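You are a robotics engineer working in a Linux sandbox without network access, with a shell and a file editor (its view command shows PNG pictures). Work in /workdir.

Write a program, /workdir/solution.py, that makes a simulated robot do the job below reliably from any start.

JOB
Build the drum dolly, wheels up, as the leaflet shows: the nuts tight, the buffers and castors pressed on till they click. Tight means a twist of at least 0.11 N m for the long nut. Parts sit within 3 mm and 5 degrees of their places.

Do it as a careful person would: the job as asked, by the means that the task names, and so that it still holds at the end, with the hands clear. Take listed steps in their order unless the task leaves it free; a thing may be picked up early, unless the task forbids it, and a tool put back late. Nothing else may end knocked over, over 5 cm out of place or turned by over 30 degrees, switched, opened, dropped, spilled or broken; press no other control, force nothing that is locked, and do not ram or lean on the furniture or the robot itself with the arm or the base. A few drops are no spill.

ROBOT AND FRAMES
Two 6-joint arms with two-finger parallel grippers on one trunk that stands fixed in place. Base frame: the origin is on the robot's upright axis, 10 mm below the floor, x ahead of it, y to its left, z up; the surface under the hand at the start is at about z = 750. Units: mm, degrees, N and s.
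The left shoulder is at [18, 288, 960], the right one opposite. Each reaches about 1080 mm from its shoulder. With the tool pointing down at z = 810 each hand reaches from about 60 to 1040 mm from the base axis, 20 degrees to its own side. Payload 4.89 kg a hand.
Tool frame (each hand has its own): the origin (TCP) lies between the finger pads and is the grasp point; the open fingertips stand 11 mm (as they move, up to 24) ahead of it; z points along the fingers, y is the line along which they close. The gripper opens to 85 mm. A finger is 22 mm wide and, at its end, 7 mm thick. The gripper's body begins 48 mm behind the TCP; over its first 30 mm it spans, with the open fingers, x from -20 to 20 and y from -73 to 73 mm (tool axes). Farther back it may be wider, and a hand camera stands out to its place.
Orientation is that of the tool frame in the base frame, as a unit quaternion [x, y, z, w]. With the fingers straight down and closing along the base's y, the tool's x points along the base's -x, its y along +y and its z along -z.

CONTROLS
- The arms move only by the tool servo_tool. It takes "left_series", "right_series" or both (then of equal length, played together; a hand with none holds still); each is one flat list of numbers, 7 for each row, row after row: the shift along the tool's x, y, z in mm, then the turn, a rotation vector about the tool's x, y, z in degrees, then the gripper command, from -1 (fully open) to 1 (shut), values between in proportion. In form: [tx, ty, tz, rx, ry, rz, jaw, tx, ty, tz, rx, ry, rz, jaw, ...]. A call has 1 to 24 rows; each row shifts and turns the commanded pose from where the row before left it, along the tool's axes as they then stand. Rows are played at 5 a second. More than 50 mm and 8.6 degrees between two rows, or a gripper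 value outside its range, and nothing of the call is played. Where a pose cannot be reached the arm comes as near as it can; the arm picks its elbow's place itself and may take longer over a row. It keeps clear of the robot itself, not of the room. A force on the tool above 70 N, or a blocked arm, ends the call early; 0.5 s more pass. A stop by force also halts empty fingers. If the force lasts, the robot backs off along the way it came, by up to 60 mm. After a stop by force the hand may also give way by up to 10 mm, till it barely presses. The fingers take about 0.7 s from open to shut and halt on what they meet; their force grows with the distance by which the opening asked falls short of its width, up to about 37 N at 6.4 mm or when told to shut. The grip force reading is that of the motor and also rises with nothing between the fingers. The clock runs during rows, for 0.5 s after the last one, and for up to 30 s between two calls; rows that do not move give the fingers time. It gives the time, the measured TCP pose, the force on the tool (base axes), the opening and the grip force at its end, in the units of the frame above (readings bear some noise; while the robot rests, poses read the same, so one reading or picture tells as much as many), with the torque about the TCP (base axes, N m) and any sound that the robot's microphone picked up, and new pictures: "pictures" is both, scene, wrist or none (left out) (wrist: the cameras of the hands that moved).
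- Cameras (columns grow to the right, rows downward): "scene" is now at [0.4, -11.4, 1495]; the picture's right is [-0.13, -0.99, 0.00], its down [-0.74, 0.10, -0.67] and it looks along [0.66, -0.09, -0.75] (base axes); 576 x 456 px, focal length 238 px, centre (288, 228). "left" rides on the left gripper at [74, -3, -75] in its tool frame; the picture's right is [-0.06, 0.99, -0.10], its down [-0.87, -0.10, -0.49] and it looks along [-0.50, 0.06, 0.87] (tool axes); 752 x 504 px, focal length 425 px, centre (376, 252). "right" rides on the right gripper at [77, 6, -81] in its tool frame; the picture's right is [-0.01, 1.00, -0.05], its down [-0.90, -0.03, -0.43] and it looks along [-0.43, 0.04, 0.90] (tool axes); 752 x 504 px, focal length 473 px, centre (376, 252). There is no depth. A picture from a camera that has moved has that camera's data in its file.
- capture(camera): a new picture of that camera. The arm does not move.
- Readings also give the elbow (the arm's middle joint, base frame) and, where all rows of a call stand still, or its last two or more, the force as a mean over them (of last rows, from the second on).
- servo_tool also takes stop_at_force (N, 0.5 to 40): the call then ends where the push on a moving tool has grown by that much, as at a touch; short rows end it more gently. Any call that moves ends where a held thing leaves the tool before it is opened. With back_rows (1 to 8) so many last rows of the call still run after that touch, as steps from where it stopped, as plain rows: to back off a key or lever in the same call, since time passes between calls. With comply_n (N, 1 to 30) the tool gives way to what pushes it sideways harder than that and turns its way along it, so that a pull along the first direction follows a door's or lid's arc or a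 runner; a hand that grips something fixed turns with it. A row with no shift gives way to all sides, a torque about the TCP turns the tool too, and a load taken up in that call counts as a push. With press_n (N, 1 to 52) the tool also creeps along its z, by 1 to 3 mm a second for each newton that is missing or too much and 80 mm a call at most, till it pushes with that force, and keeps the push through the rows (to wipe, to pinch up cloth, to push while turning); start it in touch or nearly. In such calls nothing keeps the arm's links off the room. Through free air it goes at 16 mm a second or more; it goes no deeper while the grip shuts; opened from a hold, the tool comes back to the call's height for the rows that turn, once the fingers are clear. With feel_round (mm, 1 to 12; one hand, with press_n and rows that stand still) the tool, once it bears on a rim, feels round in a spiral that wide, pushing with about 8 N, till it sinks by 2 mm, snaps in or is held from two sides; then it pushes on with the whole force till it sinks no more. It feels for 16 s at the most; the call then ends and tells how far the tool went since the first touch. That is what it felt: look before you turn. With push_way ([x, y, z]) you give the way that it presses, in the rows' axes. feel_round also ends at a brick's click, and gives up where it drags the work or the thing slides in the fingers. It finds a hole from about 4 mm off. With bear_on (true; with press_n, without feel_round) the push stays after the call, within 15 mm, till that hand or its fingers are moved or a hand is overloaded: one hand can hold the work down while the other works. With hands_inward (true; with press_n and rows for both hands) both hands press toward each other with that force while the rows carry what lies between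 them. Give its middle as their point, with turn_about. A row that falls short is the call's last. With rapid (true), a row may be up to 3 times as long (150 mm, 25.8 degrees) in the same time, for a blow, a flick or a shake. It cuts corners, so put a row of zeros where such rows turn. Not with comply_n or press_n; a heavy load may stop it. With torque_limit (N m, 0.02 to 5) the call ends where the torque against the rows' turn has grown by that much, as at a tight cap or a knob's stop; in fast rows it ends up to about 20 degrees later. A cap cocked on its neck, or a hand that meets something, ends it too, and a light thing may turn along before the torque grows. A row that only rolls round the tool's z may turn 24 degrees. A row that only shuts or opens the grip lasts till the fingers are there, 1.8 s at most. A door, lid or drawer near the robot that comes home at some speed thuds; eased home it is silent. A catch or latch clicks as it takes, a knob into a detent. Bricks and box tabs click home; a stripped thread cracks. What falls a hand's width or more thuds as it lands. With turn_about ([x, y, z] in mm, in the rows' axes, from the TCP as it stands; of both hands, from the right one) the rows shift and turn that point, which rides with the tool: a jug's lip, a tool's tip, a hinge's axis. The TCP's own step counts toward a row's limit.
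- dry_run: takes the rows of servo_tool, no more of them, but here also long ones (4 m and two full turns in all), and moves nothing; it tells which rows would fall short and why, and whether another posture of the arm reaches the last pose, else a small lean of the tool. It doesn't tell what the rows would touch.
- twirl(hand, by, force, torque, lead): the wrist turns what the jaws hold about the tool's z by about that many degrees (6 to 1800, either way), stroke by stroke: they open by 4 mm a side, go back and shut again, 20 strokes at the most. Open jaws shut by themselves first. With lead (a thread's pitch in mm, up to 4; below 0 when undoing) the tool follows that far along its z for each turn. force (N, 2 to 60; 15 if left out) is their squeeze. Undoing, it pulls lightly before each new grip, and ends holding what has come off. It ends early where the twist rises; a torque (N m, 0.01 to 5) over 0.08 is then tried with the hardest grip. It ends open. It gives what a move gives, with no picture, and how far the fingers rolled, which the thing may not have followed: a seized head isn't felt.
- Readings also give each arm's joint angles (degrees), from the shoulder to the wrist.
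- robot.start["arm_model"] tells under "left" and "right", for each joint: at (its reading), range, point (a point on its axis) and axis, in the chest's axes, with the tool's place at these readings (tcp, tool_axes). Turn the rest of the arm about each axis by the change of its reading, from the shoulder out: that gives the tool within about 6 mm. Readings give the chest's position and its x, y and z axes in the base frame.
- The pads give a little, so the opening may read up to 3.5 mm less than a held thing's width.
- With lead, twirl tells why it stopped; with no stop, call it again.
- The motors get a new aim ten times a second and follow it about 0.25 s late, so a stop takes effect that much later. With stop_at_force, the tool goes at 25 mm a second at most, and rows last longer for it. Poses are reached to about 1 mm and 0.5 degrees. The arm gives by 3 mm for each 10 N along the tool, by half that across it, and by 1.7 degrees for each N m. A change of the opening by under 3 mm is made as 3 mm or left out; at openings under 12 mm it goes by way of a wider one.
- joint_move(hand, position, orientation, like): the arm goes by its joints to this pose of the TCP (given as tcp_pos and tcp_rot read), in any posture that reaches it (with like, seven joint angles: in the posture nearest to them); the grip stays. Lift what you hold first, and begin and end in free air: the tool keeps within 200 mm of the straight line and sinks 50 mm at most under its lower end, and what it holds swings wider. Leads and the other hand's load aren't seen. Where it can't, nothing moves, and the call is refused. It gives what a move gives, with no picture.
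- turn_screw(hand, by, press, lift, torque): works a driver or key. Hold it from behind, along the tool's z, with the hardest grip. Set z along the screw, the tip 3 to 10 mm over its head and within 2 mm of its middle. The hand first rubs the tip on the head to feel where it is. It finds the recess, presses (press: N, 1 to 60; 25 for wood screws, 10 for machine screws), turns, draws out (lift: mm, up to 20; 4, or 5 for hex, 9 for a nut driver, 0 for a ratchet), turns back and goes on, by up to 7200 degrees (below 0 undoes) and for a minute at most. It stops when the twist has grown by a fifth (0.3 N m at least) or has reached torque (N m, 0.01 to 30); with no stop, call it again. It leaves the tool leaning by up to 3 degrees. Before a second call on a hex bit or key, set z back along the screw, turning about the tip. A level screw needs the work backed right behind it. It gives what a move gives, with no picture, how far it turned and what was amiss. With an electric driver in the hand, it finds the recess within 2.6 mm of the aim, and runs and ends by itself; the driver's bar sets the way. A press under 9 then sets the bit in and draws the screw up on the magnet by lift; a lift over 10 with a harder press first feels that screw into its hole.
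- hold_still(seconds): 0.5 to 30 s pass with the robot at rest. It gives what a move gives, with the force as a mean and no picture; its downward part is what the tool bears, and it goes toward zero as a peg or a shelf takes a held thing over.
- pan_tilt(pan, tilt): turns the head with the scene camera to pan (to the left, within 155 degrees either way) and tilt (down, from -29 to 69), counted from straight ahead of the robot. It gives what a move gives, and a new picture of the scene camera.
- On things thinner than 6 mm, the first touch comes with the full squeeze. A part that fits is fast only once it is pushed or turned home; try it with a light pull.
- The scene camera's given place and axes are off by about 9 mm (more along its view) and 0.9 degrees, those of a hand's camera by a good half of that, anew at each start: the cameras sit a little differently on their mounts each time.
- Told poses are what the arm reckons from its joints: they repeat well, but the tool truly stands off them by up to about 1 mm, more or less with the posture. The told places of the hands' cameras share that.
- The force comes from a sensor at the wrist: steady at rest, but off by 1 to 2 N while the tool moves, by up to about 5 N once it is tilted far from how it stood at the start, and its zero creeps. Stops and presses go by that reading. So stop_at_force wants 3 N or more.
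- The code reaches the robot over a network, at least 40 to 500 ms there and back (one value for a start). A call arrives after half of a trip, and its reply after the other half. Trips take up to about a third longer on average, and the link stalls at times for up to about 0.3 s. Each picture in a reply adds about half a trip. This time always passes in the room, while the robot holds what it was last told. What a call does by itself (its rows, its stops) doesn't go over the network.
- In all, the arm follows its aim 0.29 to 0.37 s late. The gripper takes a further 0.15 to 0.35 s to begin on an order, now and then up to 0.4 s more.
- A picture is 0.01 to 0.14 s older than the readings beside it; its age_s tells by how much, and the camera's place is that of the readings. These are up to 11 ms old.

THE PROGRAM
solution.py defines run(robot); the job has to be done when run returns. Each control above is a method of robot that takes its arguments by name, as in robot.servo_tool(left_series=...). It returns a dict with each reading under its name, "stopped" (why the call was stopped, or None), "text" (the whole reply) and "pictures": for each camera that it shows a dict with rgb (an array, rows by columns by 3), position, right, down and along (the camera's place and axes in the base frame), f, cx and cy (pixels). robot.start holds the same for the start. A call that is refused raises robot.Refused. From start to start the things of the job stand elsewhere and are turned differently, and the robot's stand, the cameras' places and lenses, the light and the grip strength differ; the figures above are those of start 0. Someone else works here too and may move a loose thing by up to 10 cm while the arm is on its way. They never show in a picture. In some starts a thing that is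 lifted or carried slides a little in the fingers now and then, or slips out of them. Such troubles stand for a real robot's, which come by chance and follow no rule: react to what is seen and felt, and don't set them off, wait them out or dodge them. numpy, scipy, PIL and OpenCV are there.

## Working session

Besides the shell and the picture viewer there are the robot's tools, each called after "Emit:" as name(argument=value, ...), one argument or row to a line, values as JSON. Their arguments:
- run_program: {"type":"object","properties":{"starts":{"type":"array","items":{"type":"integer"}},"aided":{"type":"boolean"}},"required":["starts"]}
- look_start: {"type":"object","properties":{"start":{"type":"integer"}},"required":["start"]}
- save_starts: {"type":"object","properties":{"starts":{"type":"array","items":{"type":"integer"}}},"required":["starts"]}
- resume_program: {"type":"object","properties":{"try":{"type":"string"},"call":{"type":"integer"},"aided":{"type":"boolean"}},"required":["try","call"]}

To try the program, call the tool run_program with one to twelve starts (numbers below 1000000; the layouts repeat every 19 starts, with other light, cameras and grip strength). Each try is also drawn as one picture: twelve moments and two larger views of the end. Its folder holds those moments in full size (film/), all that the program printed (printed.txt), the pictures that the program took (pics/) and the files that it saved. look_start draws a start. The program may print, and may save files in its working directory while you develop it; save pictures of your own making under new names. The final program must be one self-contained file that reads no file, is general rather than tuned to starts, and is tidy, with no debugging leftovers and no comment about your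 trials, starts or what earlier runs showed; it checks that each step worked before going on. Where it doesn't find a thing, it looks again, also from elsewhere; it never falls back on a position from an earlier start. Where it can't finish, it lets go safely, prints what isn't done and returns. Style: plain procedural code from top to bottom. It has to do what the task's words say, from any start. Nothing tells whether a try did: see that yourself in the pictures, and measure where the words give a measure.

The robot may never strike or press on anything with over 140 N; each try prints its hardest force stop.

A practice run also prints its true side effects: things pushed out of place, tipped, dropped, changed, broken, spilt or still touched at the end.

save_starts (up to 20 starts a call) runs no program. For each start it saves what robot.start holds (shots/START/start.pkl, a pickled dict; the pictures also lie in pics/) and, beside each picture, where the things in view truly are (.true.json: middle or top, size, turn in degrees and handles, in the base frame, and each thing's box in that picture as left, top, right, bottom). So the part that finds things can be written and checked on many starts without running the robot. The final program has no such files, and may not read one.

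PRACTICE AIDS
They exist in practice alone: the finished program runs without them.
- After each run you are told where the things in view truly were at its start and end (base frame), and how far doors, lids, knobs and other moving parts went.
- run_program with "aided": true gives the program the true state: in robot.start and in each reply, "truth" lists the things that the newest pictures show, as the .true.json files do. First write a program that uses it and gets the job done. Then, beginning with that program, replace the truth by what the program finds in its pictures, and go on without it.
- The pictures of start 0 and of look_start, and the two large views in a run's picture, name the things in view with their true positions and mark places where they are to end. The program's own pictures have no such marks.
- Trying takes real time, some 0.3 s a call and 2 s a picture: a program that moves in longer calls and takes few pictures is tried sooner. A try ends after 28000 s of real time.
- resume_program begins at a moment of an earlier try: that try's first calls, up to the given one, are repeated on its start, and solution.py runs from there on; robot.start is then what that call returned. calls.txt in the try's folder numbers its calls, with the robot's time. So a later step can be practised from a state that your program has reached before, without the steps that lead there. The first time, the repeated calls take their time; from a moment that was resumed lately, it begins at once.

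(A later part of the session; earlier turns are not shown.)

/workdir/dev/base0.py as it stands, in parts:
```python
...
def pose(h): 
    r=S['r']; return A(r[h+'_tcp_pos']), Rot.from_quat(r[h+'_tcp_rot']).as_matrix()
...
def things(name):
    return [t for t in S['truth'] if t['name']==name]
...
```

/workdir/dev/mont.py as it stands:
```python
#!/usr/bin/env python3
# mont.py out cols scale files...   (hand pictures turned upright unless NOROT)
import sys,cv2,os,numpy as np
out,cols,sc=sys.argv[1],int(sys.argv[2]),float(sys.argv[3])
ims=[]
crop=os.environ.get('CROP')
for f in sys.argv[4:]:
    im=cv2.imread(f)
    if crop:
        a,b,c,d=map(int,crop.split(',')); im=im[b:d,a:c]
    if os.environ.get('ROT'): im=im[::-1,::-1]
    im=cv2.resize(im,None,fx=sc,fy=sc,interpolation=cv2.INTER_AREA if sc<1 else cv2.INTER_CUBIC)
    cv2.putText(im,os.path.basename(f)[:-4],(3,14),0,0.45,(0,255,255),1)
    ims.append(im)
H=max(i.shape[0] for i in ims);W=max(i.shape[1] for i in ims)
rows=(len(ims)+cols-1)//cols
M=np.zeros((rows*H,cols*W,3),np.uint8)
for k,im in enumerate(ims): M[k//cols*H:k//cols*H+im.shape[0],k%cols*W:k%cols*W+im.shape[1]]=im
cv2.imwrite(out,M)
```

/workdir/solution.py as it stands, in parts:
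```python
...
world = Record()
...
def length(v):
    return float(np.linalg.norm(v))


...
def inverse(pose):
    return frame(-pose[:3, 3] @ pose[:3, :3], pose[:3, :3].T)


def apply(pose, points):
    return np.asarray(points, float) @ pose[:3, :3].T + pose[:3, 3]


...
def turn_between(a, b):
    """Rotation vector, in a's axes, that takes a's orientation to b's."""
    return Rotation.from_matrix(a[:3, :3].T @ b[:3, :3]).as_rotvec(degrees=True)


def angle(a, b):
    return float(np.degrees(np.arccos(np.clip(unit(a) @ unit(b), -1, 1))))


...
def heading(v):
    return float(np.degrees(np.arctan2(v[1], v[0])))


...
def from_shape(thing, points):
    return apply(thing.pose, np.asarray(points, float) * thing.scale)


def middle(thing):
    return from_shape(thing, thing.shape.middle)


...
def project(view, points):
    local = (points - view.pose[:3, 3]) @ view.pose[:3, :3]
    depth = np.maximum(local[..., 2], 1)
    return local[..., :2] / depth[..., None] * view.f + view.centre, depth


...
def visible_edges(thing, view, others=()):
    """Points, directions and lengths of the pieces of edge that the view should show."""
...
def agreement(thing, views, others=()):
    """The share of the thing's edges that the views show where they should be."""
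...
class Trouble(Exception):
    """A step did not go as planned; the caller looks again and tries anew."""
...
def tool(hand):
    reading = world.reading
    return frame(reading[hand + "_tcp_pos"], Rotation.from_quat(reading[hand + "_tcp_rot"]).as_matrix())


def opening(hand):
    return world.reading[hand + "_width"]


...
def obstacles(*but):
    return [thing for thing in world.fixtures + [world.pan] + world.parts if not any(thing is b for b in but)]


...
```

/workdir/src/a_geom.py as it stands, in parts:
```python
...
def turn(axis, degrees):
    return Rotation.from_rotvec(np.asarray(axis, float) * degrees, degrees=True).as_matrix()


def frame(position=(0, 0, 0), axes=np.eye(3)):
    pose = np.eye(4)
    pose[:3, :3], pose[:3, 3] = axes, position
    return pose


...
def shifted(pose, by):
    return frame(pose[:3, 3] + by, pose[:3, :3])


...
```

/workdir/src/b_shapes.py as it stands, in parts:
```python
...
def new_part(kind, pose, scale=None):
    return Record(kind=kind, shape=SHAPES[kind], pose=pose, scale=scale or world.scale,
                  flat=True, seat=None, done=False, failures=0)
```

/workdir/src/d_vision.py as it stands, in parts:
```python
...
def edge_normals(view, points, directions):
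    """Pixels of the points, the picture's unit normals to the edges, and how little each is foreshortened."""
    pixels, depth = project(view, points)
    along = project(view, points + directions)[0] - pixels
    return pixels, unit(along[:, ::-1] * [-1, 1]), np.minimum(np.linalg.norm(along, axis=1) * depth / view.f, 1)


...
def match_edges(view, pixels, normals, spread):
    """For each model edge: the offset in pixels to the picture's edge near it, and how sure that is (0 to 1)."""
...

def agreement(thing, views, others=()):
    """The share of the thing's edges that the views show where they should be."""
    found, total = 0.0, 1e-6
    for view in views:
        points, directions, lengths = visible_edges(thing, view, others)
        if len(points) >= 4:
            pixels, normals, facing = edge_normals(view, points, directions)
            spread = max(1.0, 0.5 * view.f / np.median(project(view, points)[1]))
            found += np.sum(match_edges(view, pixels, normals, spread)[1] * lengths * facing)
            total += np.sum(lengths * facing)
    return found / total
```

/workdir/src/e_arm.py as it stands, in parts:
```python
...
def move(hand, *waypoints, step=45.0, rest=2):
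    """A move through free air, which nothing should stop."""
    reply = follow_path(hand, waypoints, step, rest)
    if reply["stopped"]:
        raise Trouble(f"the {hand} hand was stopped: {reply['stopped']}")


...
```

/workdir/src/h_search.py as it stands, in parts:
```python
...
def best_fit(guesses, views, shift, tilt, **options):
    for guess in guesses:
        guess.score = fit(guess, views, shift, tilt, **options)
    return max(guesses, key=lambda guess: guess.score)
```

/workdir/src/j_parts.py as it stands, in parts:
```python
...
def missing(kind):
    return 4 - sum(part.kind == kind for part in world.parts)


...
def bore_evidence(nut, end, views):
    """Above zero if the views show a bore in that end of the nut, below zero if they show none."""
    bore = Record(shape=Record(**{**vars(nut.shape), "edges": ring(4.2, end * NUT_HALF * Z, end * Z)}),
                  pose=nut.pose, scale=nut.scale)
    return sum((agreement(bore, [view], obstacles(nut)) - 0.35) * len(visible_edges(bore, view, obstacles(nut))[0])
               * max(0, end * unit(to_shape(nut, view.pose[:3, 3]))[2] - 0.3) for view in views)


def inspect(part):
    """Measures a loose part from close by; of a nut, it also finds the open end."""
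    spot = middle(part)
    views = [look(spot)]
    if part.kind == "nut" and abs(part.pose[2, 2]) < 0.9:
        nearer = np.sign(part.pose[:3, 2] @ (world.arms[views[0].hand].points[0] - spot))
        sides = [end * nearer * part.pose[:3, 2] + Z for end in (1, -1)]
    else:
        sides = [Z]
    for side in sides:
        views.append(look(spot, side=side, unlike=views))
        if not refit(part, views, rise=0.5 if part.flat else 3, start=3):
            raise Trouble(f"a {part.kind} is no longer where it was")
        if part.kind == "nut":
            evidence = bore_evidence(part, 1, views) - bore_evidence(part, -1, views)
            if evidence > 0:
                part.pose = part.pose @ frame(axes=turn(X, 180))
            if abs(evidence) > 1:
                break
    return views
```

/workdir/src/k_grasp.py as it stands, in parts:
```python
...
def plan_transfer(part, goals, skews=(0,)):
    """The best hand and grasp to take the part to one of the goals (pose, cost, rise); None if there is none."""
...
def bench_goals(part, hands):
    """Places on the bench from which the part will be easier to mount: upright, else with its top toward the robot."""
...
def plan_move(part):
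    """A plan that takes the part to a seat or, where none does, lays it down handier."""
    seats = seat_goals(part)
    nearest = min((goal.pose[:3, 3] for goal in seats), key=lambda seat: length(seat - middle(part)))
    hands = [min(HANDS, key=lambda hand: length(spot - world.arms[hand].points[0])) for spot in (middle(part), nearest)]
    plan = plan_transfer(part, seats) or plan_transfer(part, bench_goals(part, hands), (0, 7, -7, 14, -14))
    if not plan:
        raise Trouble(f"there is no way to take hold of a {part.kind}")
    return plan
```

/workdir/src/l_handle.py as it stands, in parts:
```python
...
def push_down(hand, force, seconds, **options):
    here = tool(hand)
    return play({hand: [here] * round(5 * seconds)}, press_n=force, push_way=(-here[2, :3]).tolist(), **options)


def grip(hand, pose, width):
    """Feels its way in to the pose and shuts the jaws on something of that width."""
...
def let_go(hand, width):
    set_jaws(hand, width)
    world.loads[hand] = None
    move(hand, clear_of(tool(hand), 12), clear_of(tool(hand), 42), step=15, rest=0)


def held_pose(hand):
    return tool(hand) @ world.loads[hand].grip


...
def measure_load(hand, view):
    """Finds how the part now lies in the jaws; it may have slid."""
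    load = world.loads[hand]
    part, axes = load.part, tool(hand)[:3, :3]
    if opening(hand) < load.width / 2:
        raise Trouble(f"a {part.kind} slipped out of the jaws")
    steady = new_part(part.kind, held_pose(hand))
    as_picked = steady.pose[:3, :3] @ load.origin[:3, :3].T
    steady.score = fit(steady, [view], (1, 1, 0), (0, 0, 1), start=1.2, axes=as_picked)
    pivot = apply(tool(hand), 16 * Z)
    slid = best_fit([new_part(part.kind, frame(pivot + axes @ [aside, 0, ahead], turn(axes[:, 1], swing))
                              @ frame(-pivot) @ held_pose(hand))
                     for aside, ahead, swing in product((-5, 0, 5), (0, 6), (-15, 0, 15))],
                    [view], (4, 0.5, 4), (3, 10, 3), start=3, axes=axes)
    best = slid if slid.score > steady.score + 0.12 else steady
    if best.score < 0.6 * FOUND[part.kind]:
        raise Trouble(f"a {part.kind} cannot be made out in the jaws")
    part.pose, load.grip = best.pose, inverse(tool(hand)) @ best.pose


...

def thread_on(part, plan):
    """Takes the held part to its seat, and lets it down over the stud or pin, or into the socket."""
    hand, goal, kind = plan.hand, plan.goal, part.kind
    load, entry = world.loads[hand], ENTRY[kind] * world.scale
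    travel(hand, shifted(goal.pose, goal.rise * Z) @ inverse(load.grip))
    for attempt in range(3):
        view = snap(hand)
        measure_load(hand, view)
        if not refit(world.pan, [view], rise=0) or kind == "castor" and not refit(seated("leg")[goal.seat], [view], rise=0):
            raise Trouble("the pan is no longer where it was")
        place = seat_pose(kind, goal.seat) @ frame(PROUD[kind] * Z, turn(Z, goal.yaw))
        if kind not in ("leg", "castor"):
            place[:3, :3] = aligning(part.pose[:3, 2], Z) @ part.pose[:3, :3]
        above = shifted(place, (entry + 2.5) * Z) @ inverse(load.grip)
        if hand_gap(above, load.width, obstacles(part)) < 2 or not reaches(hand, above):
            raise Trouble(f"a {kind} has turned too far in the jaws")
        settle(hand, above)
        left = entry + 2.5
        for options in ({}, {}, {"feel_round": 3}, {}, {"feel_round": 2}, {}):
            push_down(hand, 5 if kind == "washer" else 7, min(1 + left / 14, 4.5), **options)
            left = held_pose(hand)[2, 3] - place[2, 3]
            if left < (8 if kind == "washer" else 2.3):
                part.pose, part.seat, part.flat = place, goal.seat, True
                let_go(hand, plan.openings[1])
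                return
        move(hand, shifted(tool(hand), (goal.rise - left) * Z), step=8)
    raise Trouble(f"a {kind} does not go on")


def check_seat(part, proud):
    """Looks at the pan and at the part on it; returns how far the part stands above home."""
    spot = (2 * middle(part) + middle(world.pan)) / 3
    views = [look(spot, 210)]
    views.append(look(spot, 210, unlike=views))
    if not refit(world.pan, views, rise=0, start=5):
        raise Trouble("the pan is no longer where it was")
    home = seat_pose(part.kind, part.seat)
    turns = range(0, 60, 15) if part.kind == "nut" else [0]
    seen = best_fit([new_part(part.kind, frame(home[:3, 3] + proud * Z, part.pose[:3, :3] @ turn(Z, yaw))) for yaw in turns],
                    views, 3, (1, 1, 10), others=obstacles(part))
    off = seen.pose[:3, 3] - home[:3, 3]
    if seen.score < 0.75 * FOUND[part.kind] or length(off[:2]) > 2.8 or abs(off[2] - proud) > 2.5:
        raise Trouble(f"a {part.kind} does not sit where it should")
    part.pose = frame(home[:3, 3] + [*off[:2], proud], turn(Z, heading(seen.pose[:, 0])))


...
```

```bash
cd /workdir && python - <<'E'
p='src/k_grasp.py'; s=open(p).read()
old=s[s.index('    plan = plan_transfer(part, seats) or'):]
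new='''    plan = plan_transfer(part, seats)
    if not plan or plan.cost > 24 + 10 * part.moves:
        detour = plan_transfer(part, bench_goals(part, hands), (0, 7, -7, 14, -14))
        if not plan or detour and detour.cost + 14 < plan.cost:
            plan, part.moves = detour, part.moves + 1
    if not plan or part.moves > 5:
        raise Trouble(f"there is no good way to take hold of a {part.kind}")
    return plan


'''
s=s.replace(old,new)
open(p,'w').write(s)
p='src/b_shapes.py'; s=open(p).read()
s=s.replace("failures=0)","failures=0, moves=0)")
open(p,'w').write(s)
E
cat > dev/trace.py <<'E'


# ======== TRACE (development only)
import pickle, time, functools, traceback
np.set_printoptions(precision=1, suppress=True, linewidth=200)
class Spy:
    def __init__(s,robot): s.r=robot; s.start=robot.start; s.Refused=robot.Refused; s.n=0; s.truth=robot.start.get('truth',[]); s.t=0
    def __getattr__(s,name):
        def f(**k):
            s.n+=1; r=getattr(s.r,name)(**k); s.t=r.get('t',s.t)
            if r.get('truth'): s.truth=r['truth']
            extra={a:b for a,b in r.items() if not a.startswith(('left_','right_','chest','head','left joints','right joints')) and a not in('text','pictures','truth','t','stops so far') and not a.startswith('stopped in') and b}
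            if 'stopped' in extra: extra['stopped']=extra['stopped'][:110]
            if extra: print('      [%d %s t=%s]'%(s.n,name,r.get('t')),str(extra)[:300])
            return r
        return f
def P(*a): print('#%d t%.0f'%(world.robot.n,world.robot.t),*a)
def tru(part,at=None):
    at=middle(part) if at is None else at
    T=[t for t in world.robot.truth if part.kind in t['name']]
    if not T: return ''
    t=min(T,key=lambda t:length(np.array(t['centre'])-at))
    c=from_shape(part,part.shape.corners); z=np.array([c[:,2].min(),c[:,2].max()])
    return 'TRUE d=%s dz=%s yaw %s tilt %s'%(at-t['centre'],z-t['foot_top_z'],t['yaw'],t['tilt']) if length(at-t['centre'])<25 else 'TRUE ?'
def desc(p): return '%s %s yaw %.1f tilt %.1f'%(p.kind,middle(p),heading(p.pose[:,0]),angle(p.pose[:3,2],Z))
def hs(h): r=world.reading; return '%s F%s w%s'%(tool(h)[:3,3],np.array(r[h+'_force']),r[h+'_width'])
def after(name,f):
    g=globals()[name]
    @functools.wraps(g)
    def w(*a,**k):
        r=g(*a,**k)
        try: f(r,*a,**k)
        except Exception: traceback.print_exc()
        return r
    globals()[name]=w
def before(name,f):
    g=globals()[name]
    @functools.wraps(g)
    def w(*a,**k):
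        f(*a,**k); return g(*a,**k)
    globals()[name]=w
def shot(name,view,things):
    c=project(view,middle(things[0]))[0]; half=130; k=2; x0,y0=int(c[0])-half,int(c[1])-half
    im=cv2.resize(cv2.warpAffine(view.rgb[:,:,::-1].copy(),np.float32([[1,0,-x0],[0,1,-y0]]),(2*half,2*half)),None,fx=k,fy=k,interpolation=cv2.INTER_CUBIC)
    for t in things:
        for u,v in project(view,visible_edges(t,view,obstacles(t))[0])[0]: cv2.circle(im,(int((u-x0+.5)*k),int((v-y0+.5)*k)),1,(0,255,0),-1)
    cv2.imwrite('d%04d_%s.jpg'%(world.robot.n,name),im[::-1,::-1])
LAST=Record(score=0)
def _fit(r,*a,**k): LAST.score=r
after('fit',_fit)
def _view(r,hand): r.n=world.robot.n; LAST.view=r
after('snap',_view)
def dump(tag):
    pickle.dump({k:v for k,v in vars(world).items() if k not in('robot','reading','views')}|{'reading':{k:v for k,v in world.reading.items() if k!='pictures'}},open('w%04d_%s.pkl'%(world.robot.n,tag),'wb'))
after('learn_bench',lambda r:P('bench z %.1f scale %.3f pan %.2f leaflet %.2f'%(world.table,world.scale,world.pan.score,world.leaflet.score),desc(world.pan),np.ptp(world.bench.shape.corners,axis=0)))
def _stock(r,*a,**k):
    P('stock',{k:missing(k) for k in ORDER},[(w.kind,round(w.score,2)) for w in world.woodwork]); dump('stock')
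    print('    ',' | '.join('%s %s %.2f%s'%(p.kind,middle(p).round(),p.score,'' if p.flat else ' ASKEW') for p in world.parts if not p.done))
after('take_stock',_stock)
after('refit',lambda r,t,v,**k:P('   refit',r,'%.2f'%LAST.score,desc(t),tru(t)))
def _ins(r,p,*a,**k): P('inspect',desc(p),tru(p)); shot('ins_'+p.kind,LAST.view,[p]); dump('ins')
after('inspect',_ins)
after('bore_evidence',lambda r,n,e,v:P('   bore',e,'%.1f'%r))
after('plan_move',lambda r,p:P('plan',r.hand,'seat',r.goal.seat,'yaw',getattr(r.goal,'yaw',None),'cost %.1f lean %.0f width %.1f'%(r.cost,angle((p.pose@inverse(r.grip))[:3,2],-Z),r.width),np.array(r.openings),'point in tool',apply(r.grip,r.point*p.scale)))
after('grip',lambda r,h,p,w:P('grip',hs(h),'wanted',p[:3,3],'%.1f'%w))
def _ml0(h,*a): LAST.grip=world.loads[h].grip
before('measure_load',_ml0)
def _ml(r,h,v,*a):
    l=world.loads[h]; P('load w%.1f moved'%opening(h),apply(l.grip,l.part.shape.middle)-apply(LAST.grip,l.part.shape.middle),'origin',l.grip[:3,3]-LAST.grip[:3,3],'turn',LAST.grip[:3,:3]@turn_between(LAST.grip,l.grip),'%.2f'%agreement(l.part,[v]),desc(l.part),tru(l.part)); shot('load_'+l.part.kind,v,[l.part,world.pan])
after('measure_load',_ml)
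after('settle',lambda r,h,p:P('settle',hs(h),'off',tool(h)[:3,3]-p[:3,3],turn_between(p,tool(h))))
after('push_down',lambda r,h,f,s,**k:P('push',f,'%.1fs'%s,k,hs(h)))
def _cs(r,p,*a): P('seated',desc(p),tru(p)); shot('seat_'+p.kind,LAST.view,[p,world.pan])
after('check_seat',_cs)
def _done(r,p): P('=== DONE',p.kind,p.seat,'real %.0f'%(time.time()-T0)); dump('done')
after('fasten',_done)
class Stop(Exception): pass
_init=Trouble.__init__
def _tr(s,msg):
    Exception.__init__(s,msg); P('!!! TROUBLE',msg,'last fit %.2f'%LAST.score,[f.name for f in traceback.extract_stack()[-12:-1] if f.name!='w']); dump('trouble'); LAST.troubles=getattr(LAST,'troubles',0)+1
    if LAST.troubles>MAXT: raise Stop
Trouble.__init__=_tr
_run=run
def run(robot):
    global T0; T0=time.time(); LAST.troubles=0
    try: _run(Spy(robot))
    except Stop: pass
    P('END troubles',LAST.troubles,'real %.0f'%(time.time()-T0))
E
cat > mk.sh <<'E'
#!/bin/bash
# mk.sh [max troubles] [extra file]  -> solution.py with trace
cd /workdir; (cat src/*.py dev/trace.py; echo "MAXT=${1:-0}"; [ -n "$2" ] && cat $2) > solution.py; python -m pyflakes solution.py 2>/dev/null | head; python -c "import solution"
E
chmod +x mk.sh; ./mk.sh 0
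```

```text
(no output)
```

Emit:
run_program(
  starts=[5],
  aided=true,
)

```text
start 5: the program ran to its end; ended at 1344 s after 374 calls; force stops 0; side effects: none; picture: runs/016_start5/film.png
truly, at the start (base frame, mm): dolly pan middle [646.0, 92.0, 774.0], turned -80.0 degrees; dolly leg middle [639.0, 266.0, 757.0], turned 4.0 degrees; thick washer middle [726.0, 445.0, 763.0], turned 93.0 degrees; dolly leg middle [602.0, 372.0, 757.0], turned 163.0 degrees; thick washer middle [731.0, 390.0, 763.0], turned -84.0 degrees; dolly leg middle [743.0, 517.0, 757.0], turned 176.0 degrees; thick washer middle [736.0, 333.0, 763.0], turned 96.0 degrees; dolly leg middle [620.0, 444.0, 757.0], turned -3.0 degrees; thick washer middle [738.0, 275.0, 763.0], turned 73.0 degrees; long nut middle [800.0, 396.0, 753.0], turned -42.0 degrees; swivel castor middle [699.0, -225.0, 758.0], turned -147.0 degrees; round buffer middle [849.0, -229.0, 755.0], turned 96.0 degrees; long nut middle [834.0, 329.0, 753.0], turned -126.0 degrees; swivel castor middle [682.0, -114.0, 758.0], turned 12.0 degrees; round buffer middle [525.0, -315.0, 755.0], turned -19.0 degrees; long nut middle [863.0, 385.0, 753.0], turned -149.0 degrees
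truly, at the end (base frame, mm): dolly pan middle [644.0, 95.0, 774.0], turned -80.0 degrees; dolly leg middle [709.0, 50.0, 784.0], turned -35.0 degrees; thick washer middle [587.0, 135.0, 790.0], turned 91.0 degrees; dolly leg middle [599.0, 31.0, 784.0], turned -125.0 degrees; thick washer middle [604.0, 37.0, 789.0], turned -88.0 degrees; dolly leg middle [579.0, 139.0, 784.0], turned 146.0 degrees; thick washer middle [685.0, 152.0, 789.0], turned 90.0 degrees; dolly leg middle [690.0, 159.0, 784.0], turned 55.0 degrees; thick washer middle [702.0, 55.0, 789.0], turned 62.0 degrees; long nut middle [604.0, 37.0, 805.0], turned -20.0 degrees; swivel castor middle [699.0, -225.0, 758.0], turned -147.0 degrees; round buffer middle [849.0, -229.0, 755.0], turned 96.0 degrees; long nut middle [685.0, 152.0, 805.0], turned -136.0 degrees; swivel castor middle [682.0, -114.0, 758.0], turned 12.0 degrees; round buffer middle [525.0, -315.0, 755.0], turned -19.0 degrees; long nut middle [622.0, 139.0, 781.0], turned -119.0 degrees
 nut [684.6 152.7 812.3] yaw -36.1 tilt 0.0 TRUE d=[-0.4  0.7 -0.7] dz=[ 0.4 -0.8] yaw 54.0 tilt 0
#337 t1103    refit True 0.68 nut [684.6 152.7 812.3] yaw -34.9 tilt 0.0 TRUE d=[-0.4  0.7 -0.7] dz=[ 0.4 -0.8] yaw 54.0 tilt 0
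#339 t1109 grip [684.4 152.3 829.3] F[ 1.4 -3.   0.9] w16.8 wanted [684.6 152.7 829.3] 17.6
      [340 twirl t=1174.5] {'fingers rolled': 1090.0, 'strokes': 7}
      [341 twirl t=1236.5] {'fingers rolled': 900.0, 'strokes': 6}
      [342 twirl t=1272.7] {'stopped': 'the twist at the wrist rose to the torque asked for', 'fingers rolled': 305.0, 'strokes': 4}
#348 t1283    refit True 0.61 pan [643.8  95.3 774.5] yaw 9.8 tilt 0.0 TRUE d=[-0.2  0.3  0.5] dz=[ 0.2 -0.3] yaw -80.0 tilt 0
#348 t1283 seated nut [684.6 152.7 805. ] yaw -44.4 tilt 0.0 TRUE d=[-0.4  0.7  0. ] dz=[ 1.1 -0.1] yaw -136.0 tilt 0
#348 t1283 === DONE nut 0 real 1338
#352 t1293    refit True 0.51 nut [862.7 384.9 753.5] yaw -59.4 tilt 90.0 TRUE d=[-0.3 -0.1  0.5] dz=[ 0.2 -0.2] yaw -149.0 tilt 90
#352 t1293    bore 1 -0.7
#352 t1293    bore -1 0.0
#354 t1299    refit True 0.58 nut [862.7 385.  753.6] yaw -59.3 tilt 90.0 TRUE d=[-0.3 -0.   0.6] dz=[ 0.3 -0.2] yaw -149.0 tilt 90
#354 t1299    bore 1 -0.6
#354 t1299    bore -1 2.7
#354 t1299 inspect nut [862.7 385.  753.6] yaw -59.3 tilt 90.0 TRUE d=[-0.3 -0.   0.6] dz=[ 0.3 -0.2] yaw -149.0 tilt 90
#354 t1299 plan left seat 1 yaw 120 cost 15.3 lean 38 width 19.0 [33. 33.] point in tool [ 4.  -0.  21.2]
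#357 t1308    refit True 0.72 nut [862.4 384.9 753.6] yaw -59.3 tilt 90.0 TRUE d=[-0.6 -0.1  0.6] dz=[ 0.3 -0.2] yaw -149.0 tilt 90
#360 t1315 grip [851.7 379.3 772.5] F[ 0.1 -3.6  2.5] w19.2 wanted [852.3 378.9 772.7] 19.0
#364 t1324 load w19.2 moved [-2.1  1.3  9.2] origin [-2.1  1.3  9.2] turn [ 0.2 18.   0. ] 0.86 nut [580.  136.9 831.2] yaw -94.9 tilt 17.7 TRUE d=[-6.   1.9 -6.8] dz=[-7.6 -6.1] yaw -4.0 tilt 0
#364 t1324    refit True 0.60 pan [644.4  95.6 774.5] yaw 9.8 tilt 0.0 TRUE d=[0.4 0.6 0.5] dz=[ 0.2 -0.3] yaw -80.0 tilt 0
#367 t1330 settle [605.  133.1 845.6] F[0.2 0.1 0.6] w19.2 off [ 0.5 -0.1 -0.7] [0.  0.2 0.1]
#368 t1332 push 7 1.6s {} [605.  133.3 837.1] F[0.2 0.4 1. ] w19.2
#374 t1343    refit True 0.59 pan [643.9  95.3 774.5] yaw 9.8 tilt 0.0 TRUE d=[-0.1  0.3  0.5] dz=[ 0.2 -0.3] yaw -80.0 tilt 0
#374 t1343 !!! TROUBLE a nut does not sit where it should last fit 0.14 ['_run_module_as_main', '_run_code', '<module>', 'run', 'run', 'advance', 'fasten', 'check_seat']
#374 t1343 END troubles 1 real 1378
```

```bash
cd /workdir/runs/016_start5 && cut -c1-230 printed.txt | sed -n '1,45p'; echo ...; grep -n "load\|push\|DONE\|\[.* t=" printed.txt | cut -c1-220 | sed -n '10,80p'; ls *.jpg | wc -l; python ../../dev/mont.py ../../v/a.png 4 0.9 d*load_nut.jpg $(ls d*load_washer.jpg | head -2) $(ls d*load_leg.jpg | head -1) d*seat_nut.jpg
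```

```text
#27 t40 bench z 745.2 scale 0.975 pan 0.52 leaflet 0.65 pan [645.   92.8 774.5] yaw 9.8 tilt 0.0 [542. 910.   1.]
#56 t130 stock {'leg': 0, 'washer': 0, 'nut': 0, 'buffer': 0, 'castor': 0} [('block', np.float64(0.81)), ('strip', np.float64(0.53))]
     washer [738. 276. 763.] 0.83 | washer [736. 334. 763.] 0.79 | washer [730. 391. 763.] 0.85 | washer [725. 446. 763.] 0.79 | leg [620. 444. 757.] 0.73 | leg [601. 373. 756.] 0.75 | leg [743. 518. 757.] 0.73 | leg [639. 266. 75
#60 t154    refit True 0.72 leg [638.9 266.  756.5] yaw 3.6 tilt 0.0 TRUE d=[-0.1 -0.  -0.5] dz=[-0.2  0.2] yaw 4.0 tilt 0
#60 t154 inspect leg [638.9 266.  756.5] yaw 3.6 tilt 0.0 TRUE d=[-0.1 -0.  -0.5] dz=[-0.2  0.2] yaw 4.0 tilt 0
#60 t154 plan left seat 3 yaw 0 cost 3.1 lean 0 width 25.4 [34.4 39.4] point in tool [-0.  0. 18.]
#62 t158    refit True 0.72 leg [639.  265.8 756.5] yaw 3.6 tilt 0.0 TRUE d=[-0.  -0.2 -0.5] dz=[-0.2  0.2] yaw 4.0 tilt 0
#65 t164 grip [641.2 266.5 771.8] F[-0.4 -0.7  0.6] w25.3 wanted [640.9 265.9 771.6] 25.4
#69 t171 load w25.3 moved [ 0.3  0.2 -0. ] origin [ 0.3  0.3 -0. ] turn [0.  0.  0.3] 0.77 leg [710.1  47.2 836.4] yaw -35.3 tilt 0.2 TRUE d=[ 0.1  0.2 -0.6] dz=[ 0.5 -1. ] yaw -35.0 tilt 0
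#69 t171    refit True 0.61 pan [645.4  92.2 774.5] yaw 9.8 tilt 0.0 TRUE d=[-0.6  0.2  0.5] dz=[ 0.2 -0.3] yaw -80.0 tilt 0
#72 t177 settle [711.6  45.5 833.4] F[ 0.3 -0.3  0. ] w25.3 off [-0.4  0.4  0.2] [0.  0.3 0.1]
#73 t181 push 7 3.4s {} [711.6  45.9 811.8] F[0.2 0.3 0. ] w25.3
#74 t184 push 7 1.9s {} [712.   45.5 799.6] F[ 0.1 -0.6  0.2] w25.3
#80 t194    refit True 0.65 pan [645.5  92.4 774.5] yaw 9.8 tilt 0.0 TRUE d=[-0.5  0.4  0.5] dz=[ 0.2 -0.3] yaw -80.0 tilt 0
#80 t194 seated leg [710.4  47.3 784.2] yaw -35.2 tilt 0.0 TRUE d=[-0.6  0.3  0.2] dz=[ 0.5 -0.1] yaw -35.0 tilt 0
#80 t194 === DONE leg 3 real 132
#84 t202    refit True 0.81 leg [601.4 371.9 757. ] yaw 162.9 tilt 0.0 TRUE d=[-0.6 -0.1  0. ] dz=[0.3 0.7] yaw 163.0 tilt 0
#84 t202 inspect leg [601.4 371.9 757. ] yaw 162.9 tilt 0.0 TRUE d=[-0.6 -0.1  0. ] dz=[0.3 0.7] yaw 163.0 tilt 0
#84 t202 plan left seat 2 yaw 0 cost 2.7 lean 0 width 25.4 [39.4 39.4] point in tool [ 0. -0. 18.]
#86 t205    refit True 0.79 leg [601.3 372.  757. ] yaw 162.9 tilt 0.0 TRUE d=[-0.7  0.   0. ] dz=[0.3 0.7] yaw 163.0 tilt 0
#89 t211 grip [599.7 372.3 771.9] F[-0.4 -0.9  1.2] w25.6 wanted [599.4 372.6 772.1] 25.4
#93 t220 load w25.6 moved [-0.7  0.3  0. ] origin [-0.7  0.4  0. ] turn [-0.  -0.  -0.2] 0.80 leg [599.   28.  837.4] yaw -125.6 tilt 0.1 TRUE d=[0.  0.  0.4] dz=[-0.4  0.2] yaw -126.0 tilt 0
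#93 t220    refit True 0.56 pan [644.9  92.2 774.5] yaw 9.6 tilt 0.0 TRUE d=[-1.1  0.2  0.5] dz=[ 0.2 -0.3] yaw -80.0 tilt 0
#94 t223 settle [598.2  26.1 832.9] F[ 0.1 -1.4 -0.5] w25.6 off [0.1 0.3 0.1] [ 0.3 -0.2 -0.2]
#95 t227 push 7 3.4s {} [598.2  26.2 808.4] F[ 0.7  0.1 -0.1] w25.6
#96 t230 push 7 1.7s {} [598.6  26.  799.1] F[-1.3  0.7  5.7] w25.6
#102 t240    refit True 0.55 pan [645.   92.4 774.5] yaw 9.8 tilt 0.0 TRUE d=[-1.   0.4  0.5] dz=[ 0.2 -0.3] yaw -80.0 tilt 0
#102 t240 seated leg [599.4  28.2 784.2] yaw -125.0 tilt 0.0 TRUE d=[-0.6  0.2  0.2] dz=[ 0.5 -0.1] yaw -125.0 tilt 0
#102 t240 === DONE leg 2 real 163
#106 t248    refit True 0.72 leg [620.2 444.1 756.3] yaw -2.6 tilt 0.0 TRUE d=[ 0.2  0.1 -0.7] dz=[-0.4 -0. ] yaw -3.0 tilt 0
#106 t248 inspect leg [620.2 444.1 756.3] yaw -2.6 tilt 0.0 TRUE d=[ 0.2  0.1 -0.7] dz=[-0.4 -0. ] yaw -3.0 tilt 0
#106 t248 plan left seat 0 yaw 0 cost 2.6 lean 0 width 25.4 [39.4 39.4] point in tool [-0.  0. 18.]
#108 t251    refit True 0.74 leg [620.2 443.9 756.3] yaw -2.6 tilt 0.0 TRUE d=[ 0.2 -0.1 -0.7] dz=[-0.4 -0. ] yaw -3.0 tilt 0
#111 t257 grip [622.3 443.7 772.5] F[ 0.  -0.1  1.7] w25.3 wanted [622.2 443.8 771.4] 25.4
#115 t265 load w25.3 moved [-0.3  0.5 -0. ] origin [-0.3  0.5 -0. ] turn [-0.   0.   0.1] 0.60 leg [690.4 156.7 837.1] yaw 54.5 tilt 0.3 TRUE d=[-0.6  0.7 -0.9] dz=[-1.  -0.9] yaw 55.0 tilt 0
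#115 t265    refit True 0.71 pan [645.2  92.7 774.5] yaw 9.5 tilt 0.0 TRUE d=[-0.8  0.7  0.5] dz=[ 0.2 -0.3] yaw -80.0 tilt 0
#116 t268 settle [692.4 158.6 833.3] F[ 0.5 -0.3 -0.2] w25.3 off [-0.   0.3 -0.9] [ 0.2  0.1 -0.4]
#117 t272 push 7 3.4s {} [692.3 158.5 810.9] F[ 0.  -0.1  0.5] w25.3
#118 t275 push 7 1.7s {} [692.3 158.5 800.3] F[ 0.  -0.4  0.1] w25.3
#124 t284    refit True 0.63 pan [645.   92.5 774.5] yaw 9.7 tilt 0.0 TRUE d=[-1.   0.5  0.5] dz=[ 0.2 -0.3] yaw -80.0 tilt 0
#124 t284 seated leg [691.1 156.8 784.2] yaw 55.0 tilt 0.0 TRUE d=[-0.9 -0.2  0.2] dz=[ 0.5 -0.1] yaw 55.0 tilt 0
#124 t284 === DONE leg 0 real 191
#128 t292    refit True 0.76 leg [742.9 517.6 756.7] yaw 176.1 tilt 0.0 TRUE d=[-0.1  0.6 -0.3] dz=[0.  0.4] yaw 176.0 tilt 0
#128 t292 inspect leg [742.9 517.6 756.7] yaw 176.1 tilt 0.0 TRUE d=[-0.1  0.6 -0.3] dz=[0.  0.4] yaw 176.0 tilt 0
#128 t292 plan left seat 1 yaw 0 cost 2.8 lean 0 width 25.4 [39.4 39.4] point in tool [-0.  0. 18.]
...
38:#117 t272 push 7 3.4s {} [692.3 158.5 810.9] F[ 0.  -0.1  0.5] w25.3
39:#118 t275 push 7 1.7s {} [692.3 158.5 800.3] F[ 0.  -0.4  0.1] w25.3
42:#124 t284 === DONE leg 0 real 191
48:#137 t311 load w25.6 moved [0.4 0.7 0. ] origin [0.4 0.7 0. ] turn [-0.   0.  -0.1] 0.80 leg [581.1 138.2 838.4] yaw 145.0 tilt 0.2 TRUE d=[-0.9  0.2  0.4] dz=[0.6 0.1] yaw 145.0 tilt 0
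51:#140 t320 push 7 3.4s {} [579.9 137.8 816.8] F[0.6 0.1 0. ] w25.3
52:#141 t323 push 7 2.2s {} [579.9 137.8 805.5] F[ 0.4 -0.1  0.2] w25.3
53:      [142 servo_tool t=328.6] {'stopped': 'stopped in row 7 (left hand): it sank and bears again, or is held from two sides; the commanded pose is now th', 'the left tool went since the first touch': [-1.0, 1.1, -0.2
54:#142 t329 push 7 1.4s {'feel_round': 3} [578.9 139.1 799.3] F[0.2 2.3 1.8] w25.3
57:#148 t339 === DONE leg 1 real 238
63:#161 t382 load w23.7 moved [0.2 0.4 0. ] origin [0.2 0.4 0. ] turn [ 0. -0.  0.] 0.68 washer [703.1  53.3 835.5] yaw -5.2 tilt 0.1 TRUE d=[ 0.1  0.3 -0.5] dz=[-1. -1.] yaw 62.0 tilt 0
66:#165 t392 push 5 2.3s {} [699.1  53.3 819.6] F[0.5 0.2 1.6] w23.7
67:#166 t395 push 5 1.7s {} [698.7  53.3 812.6] F[0.4 0.  1. ] w23.7
70:#172 t405 === DONE washer 3 real 300
76:#185 t437 load w25.3 moved [-0.3  0.5 -0. ] origin [-0.3  0.5 -0. ] turn [ 0.  0. -0.] 0.69 washer [685.2 152.1 834.4] yaw -5.5 tilt 0.5 TRUE d=[ 0.2  0.1 -0.6] dz=[-0.1  0. ] yaw 90.0 tilt 0
79:#187 t444 push 5 2.3s {} [685.7 150.9 819.4] F[0.7 0.7 1.2] w25.3
80:#188 t446 push 5 1.7s {} [685.7 150.4 811.9] F[ 0.2 -0.5  2.6] w25.3
83:#194 t457 === DONE washer 0 real 345
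89:#207 t493 load w25.3 moved [-0.1  0.6  0. ] origin [-0.1  0.6  0. ] turn [ 0.  0. -0.] 0.76 washer [605.6  35.9 834.1] yaw -5.3 tilt 0.2 TRUE d=[-0.4 -0.1  0.1] dz=[-0.4 -0.4] yaw -88.0 tilt 0
92:#211 t502 push 5 2.3s {} [600.9  35.6 813.4] F[ 0.1 -0.1  1.4] w25.3
95:#217 t512 === DONE washer 2 real 393
101:#230 t548 load w25.3 moved [0.1 0.4 0. ] origin [0.1 0.4 0. ] turn [ 0.  0. -0.] 0.67 washer [586.6 135.6 836. ] yaw -5.4 tilt 0.3 TRUE d=[-0.4  0.6  0. ] dz=[-0.5 -0.5] yaw 89.0 tilt 0
104:#232 t554 push 5 2.3s {} [583.5 134.4 820.3] F[0.4 0.3 1.3] w25.3
105:#233 t557 push 5 1.7s {} [583.4 134.6 813.9] F[0.1 0.1 1.3] w25.3
108:#239 t567 === DONE washer 1 real 440
119:#256 t614 load w19.2 moved [ 0.7  0.4 -0.4] origin [ 0.7  0.4 -0.4] turn [-0.2 -0.  -0.3] 0.80 nut [701.7  53.4 840.1] yaw -35.5 tilt 0.3 TRUE d=[-0.3  0.4  0.1] dz=[ 1.2 -1. ] yaw 55.0 tilt 0
122:#258 t620 push 7 1.6s {} [713.6  68.8 820.7] F[ 0.1  6.1 -1.1] w19.2
127:      [269 twirl t=704.5] {'fingers rolled': 1100.0, 'strokes': 7}
128:      [270 twirl t=767.4] {'fingers rolled': 900.0, 'strokes': 6}
129:      [271 twirl t=812.4] {'stopped': 'the twist at the wrist rose to the torque asked for', 'fingers rolled': 361.0, 'strokes': 5}
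132:#277 t822 === DONE nut 3 real 775
140:#291 t851 load w19.2 moved [0.2 0.  0.1] origin [0.2 0.  0.1] turn [ 0.   0.  -0.1] 0.67 nut [604.   37.9 839.8] yaw 84.9 tilt 0.3 TRUE d=[ 0.  -0.1 -0.2] dz=[ 0.9 -1.3] yaw 175.0 tilt 0
143:#293 t857 push 7 1.6s {} [583.8  38.2 823.6] F[ 0.  -1.2  3.2] w19.2
148:      [304 twirl t=944.7] {'fingers rolled': 1100.0, 'strokes': 7}
149:      [305 twirl t=1006.4] {'fingers rolled': 900.0, 'strokes': 6}
150:      [306 twirl t=1042.5] {'stopped': 'the twist at the wrist rose to the torque asked for', 'fingers rolled': 305.0, 'strokes': 4}
153:#312 t1051 === DONE nut 2 real 1065
161:#327 t1085 load w19.2 moved [ 0.5  0.5 -0.3] origin [ 0.5  0.5 -0.3] turn [-0. -0. -0.] 0.73 nut [685.2 151.7 840.7] yaw -35.0 tilt 0.2 TRUE d=[0.2 0.7 0.7] dz=[1.8 0.6] yaw 55.0 tilt 0
164:#329 t1090 push 7 1.6s {} [696.6 168.7 821.8] F[-1.   5.8  1.2] w19.2
169:      [340 twirl t=1174.5] {'fingers rolled': 1090.0, 'strokes': 7}
170:      [341 twirl t=1236.5] {'fingers rolled': 900.0, 'strokes': 6}
171:      [342 twirl t=1272.7] {'stopped': 'the twist at the wrist rose to the torque asked for', 'fingers rolled': 305.0, 'strokes': 4}
174:#348 t1283 === DONE nut 0 real 1338
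185:#364 t1324 load w19.2 moved [-2.1  1.3  9.2] origin [-2.1  1.3  9.2] turn [ 0.2 18.   0. ] 0.86 nut [580.  136.9 831.2] yaw -94.9 tilt 17.7 TRUE d=[-6.   1.9 -6.8] dz=[-7.6 -6.1] yaw -4.0 tilt 0
188:#368 t1332 push 7 1.6s {} [605.  133.3 837.1] F[0.2 0.4 1. ] w19.2
38
```

View /workdir/v/a.png

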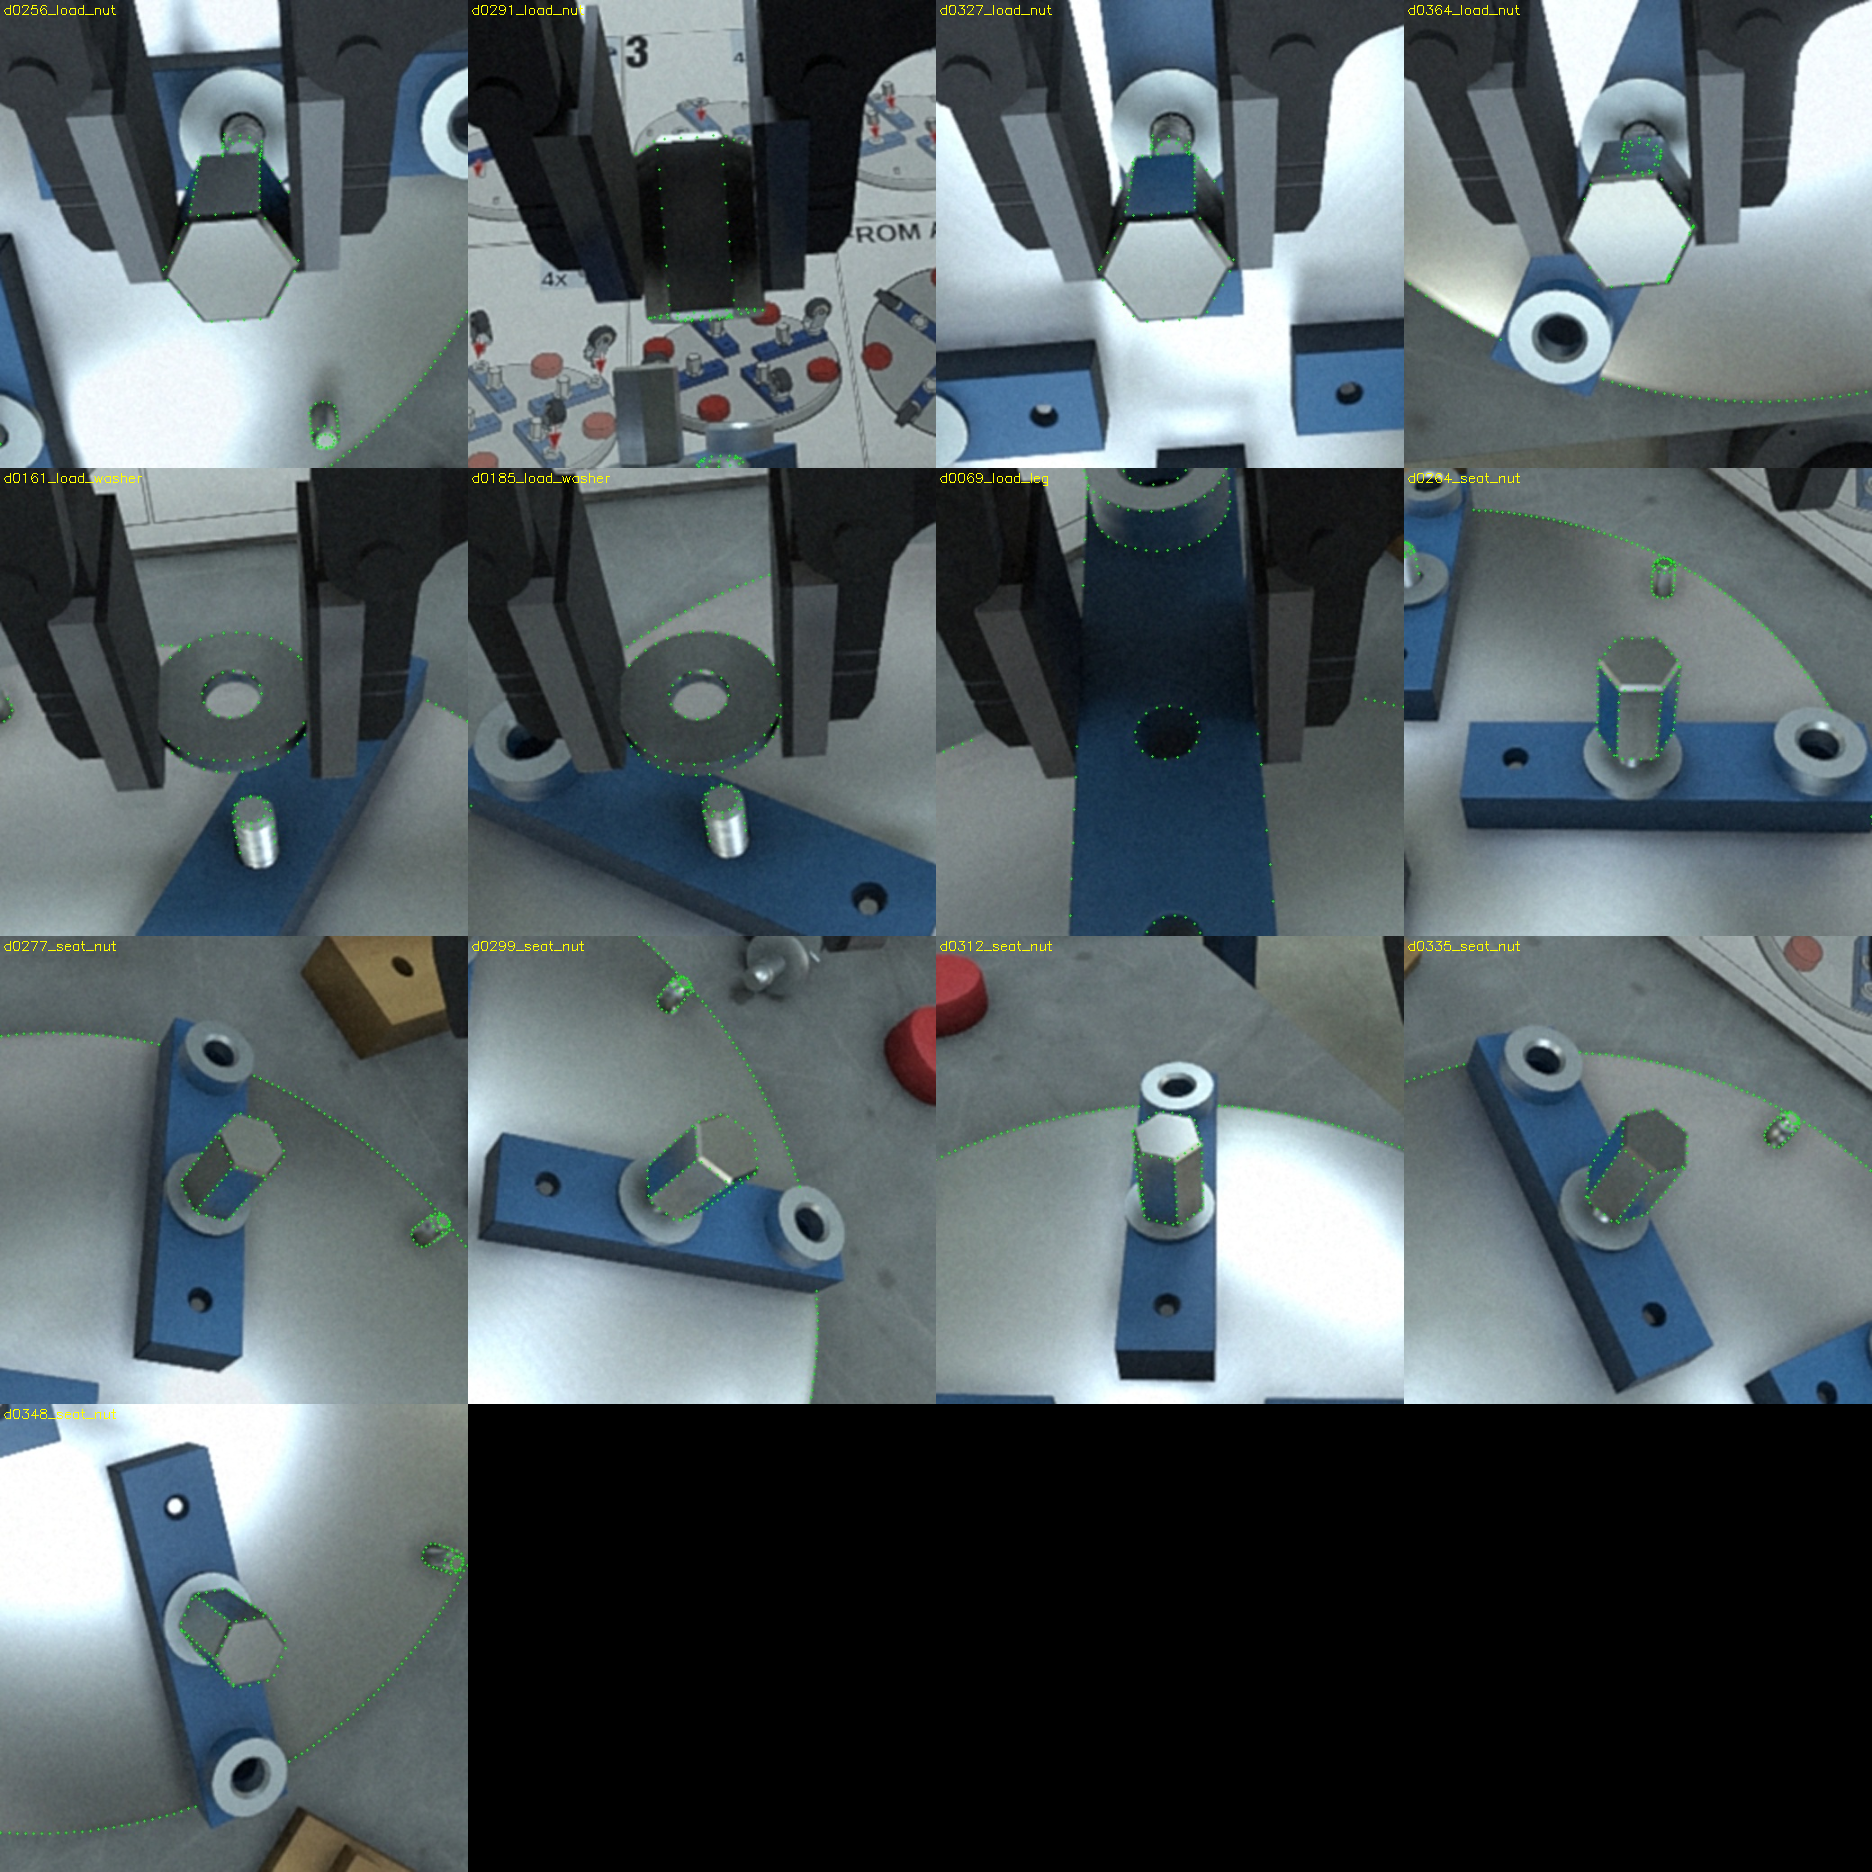

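```bash
cd /workdir && python - <<'E'
p='src/d_vision.py'; s=open(p).read()
old=s[s.index('def agreement('):]
new='''def edge_tally(thing, views, others=()):
    """The length of edge that the views show where the thing's edges should be, and the length that they should show."""
    found, total = 0.0, 1e-6
    for view in views:
        points, directions, lengths = visible_edges(thing, view, others)
        if len(points) >= 4:
            pixels, normals, facing = edge_normals(view, points, directions)
            spread = max(1.0, 0.5 * view.f / np.median(project(view, points)[1]))
            found += np.sum(match_edges(view, pixels, normals, spread)[1] * lengths * facing)
            total += np.sum(lengths * facing)
    return found, total


def agreement(thing, views, others=()):
    found, total = edge_tally(thing, views, others)
    return found / total


def evidence(thing, views, others=()):
    """How much more of the thing's edges is seen than chance would show."""
    found, total = edge_tally(thing, views, others)
    return found - 0.3 * total


'''
s=s.replace(old,new); open(p,'w').write(s)

p='src/j_parts.py'; s=open(p).read()
s=s.replace('''            evidence = bore_evidence(part, 1, views) - bore_evidence(part, -1, views)
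            if evidence > 0:''','''            reversal = bore_evidence(part, 1, views) - bore_evidence(part, -1, views)
            if reversal > 0:''').replace("if abs(evidence) > 1:","if abs(reversal) > 1:")
open(p,'w').write(s)

p='src/l_handle.py'; s=open(p).read()
old=s[s.index('    pivot = apply(tool(hand), 16 * Z)'):s.index('    if best.score < 0.6')]
new='''    pivot = apply(tool(hand), 16 * Z)
    slides = [new_part(part.kind, frame(pivot + axes @ [aside, 0, ahead], turn(axes[:, 1], swing))
                       @ frame(-pivot) @ held_pose(hand)) for aside, ahead, swing in product((-5, 0, 5), (0, 6), (-15, 0, 15))]
    best_fit(slides, [view], (4, 0.5, 4), (3, 10, 3), start=3, axes=axes)
    slid = max(slides, key=lambda guess: evidence(guess, [view]))
    best = slid if evidence(slid, [view]) > 1.3 * evidence(steady, [view]) else steady
'''
s=s.replace(old,new)
old=s[s.index('        left = entry + 2.5\n'):s.index('def check_seat')]
new='''        if let_down(hand, place):
            part.pose, part.seat, part.flat = place, goal.seat, True
            let_go(hand, plan.openings[1])
            return
        move(hand, above, shifted(above, 20 * Z), step=8)
    raise Trouble(f"a {kind} does not go on")


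'''
s=s.replace(old,new)
s=s.replace('''def thread_on(''','''def let_down(hand, place):
    """Lowers the held part with a light push, feeling round where it catches; True if it then bears at the place."""
    kind = world.loads[hand].part.kind
    left, catches, options = held_pose(hand)[2, 3] - place[2, 3], 0, {}
    while left > -3 and catches < 3:
        push_down(hand, 5 if kind == "washer" else 7, np.clip(1 + left / 8, 1.2, 4.8), **options)
        before, left, options = left, held_pose(hand)[2, 3] - place[2, 3], {}
        if kind == "washer" and left < 8:
            return True
        if before - left < 0.8:
            if abs(left) < 2.3:
                return True
            catches, options = catches + 1, {"feel_round": 3}
    return False


def thread_on(''')
open(p,'w').write(s)
E
cat > dev/x_skip.py <<'E'
_undone=undone
def undone(kind): return 0 if kind in ('washer','nut') else _undone(kind)
E
./mk.sh 1 dev/x_skip.py
```

```text
(no output)
```

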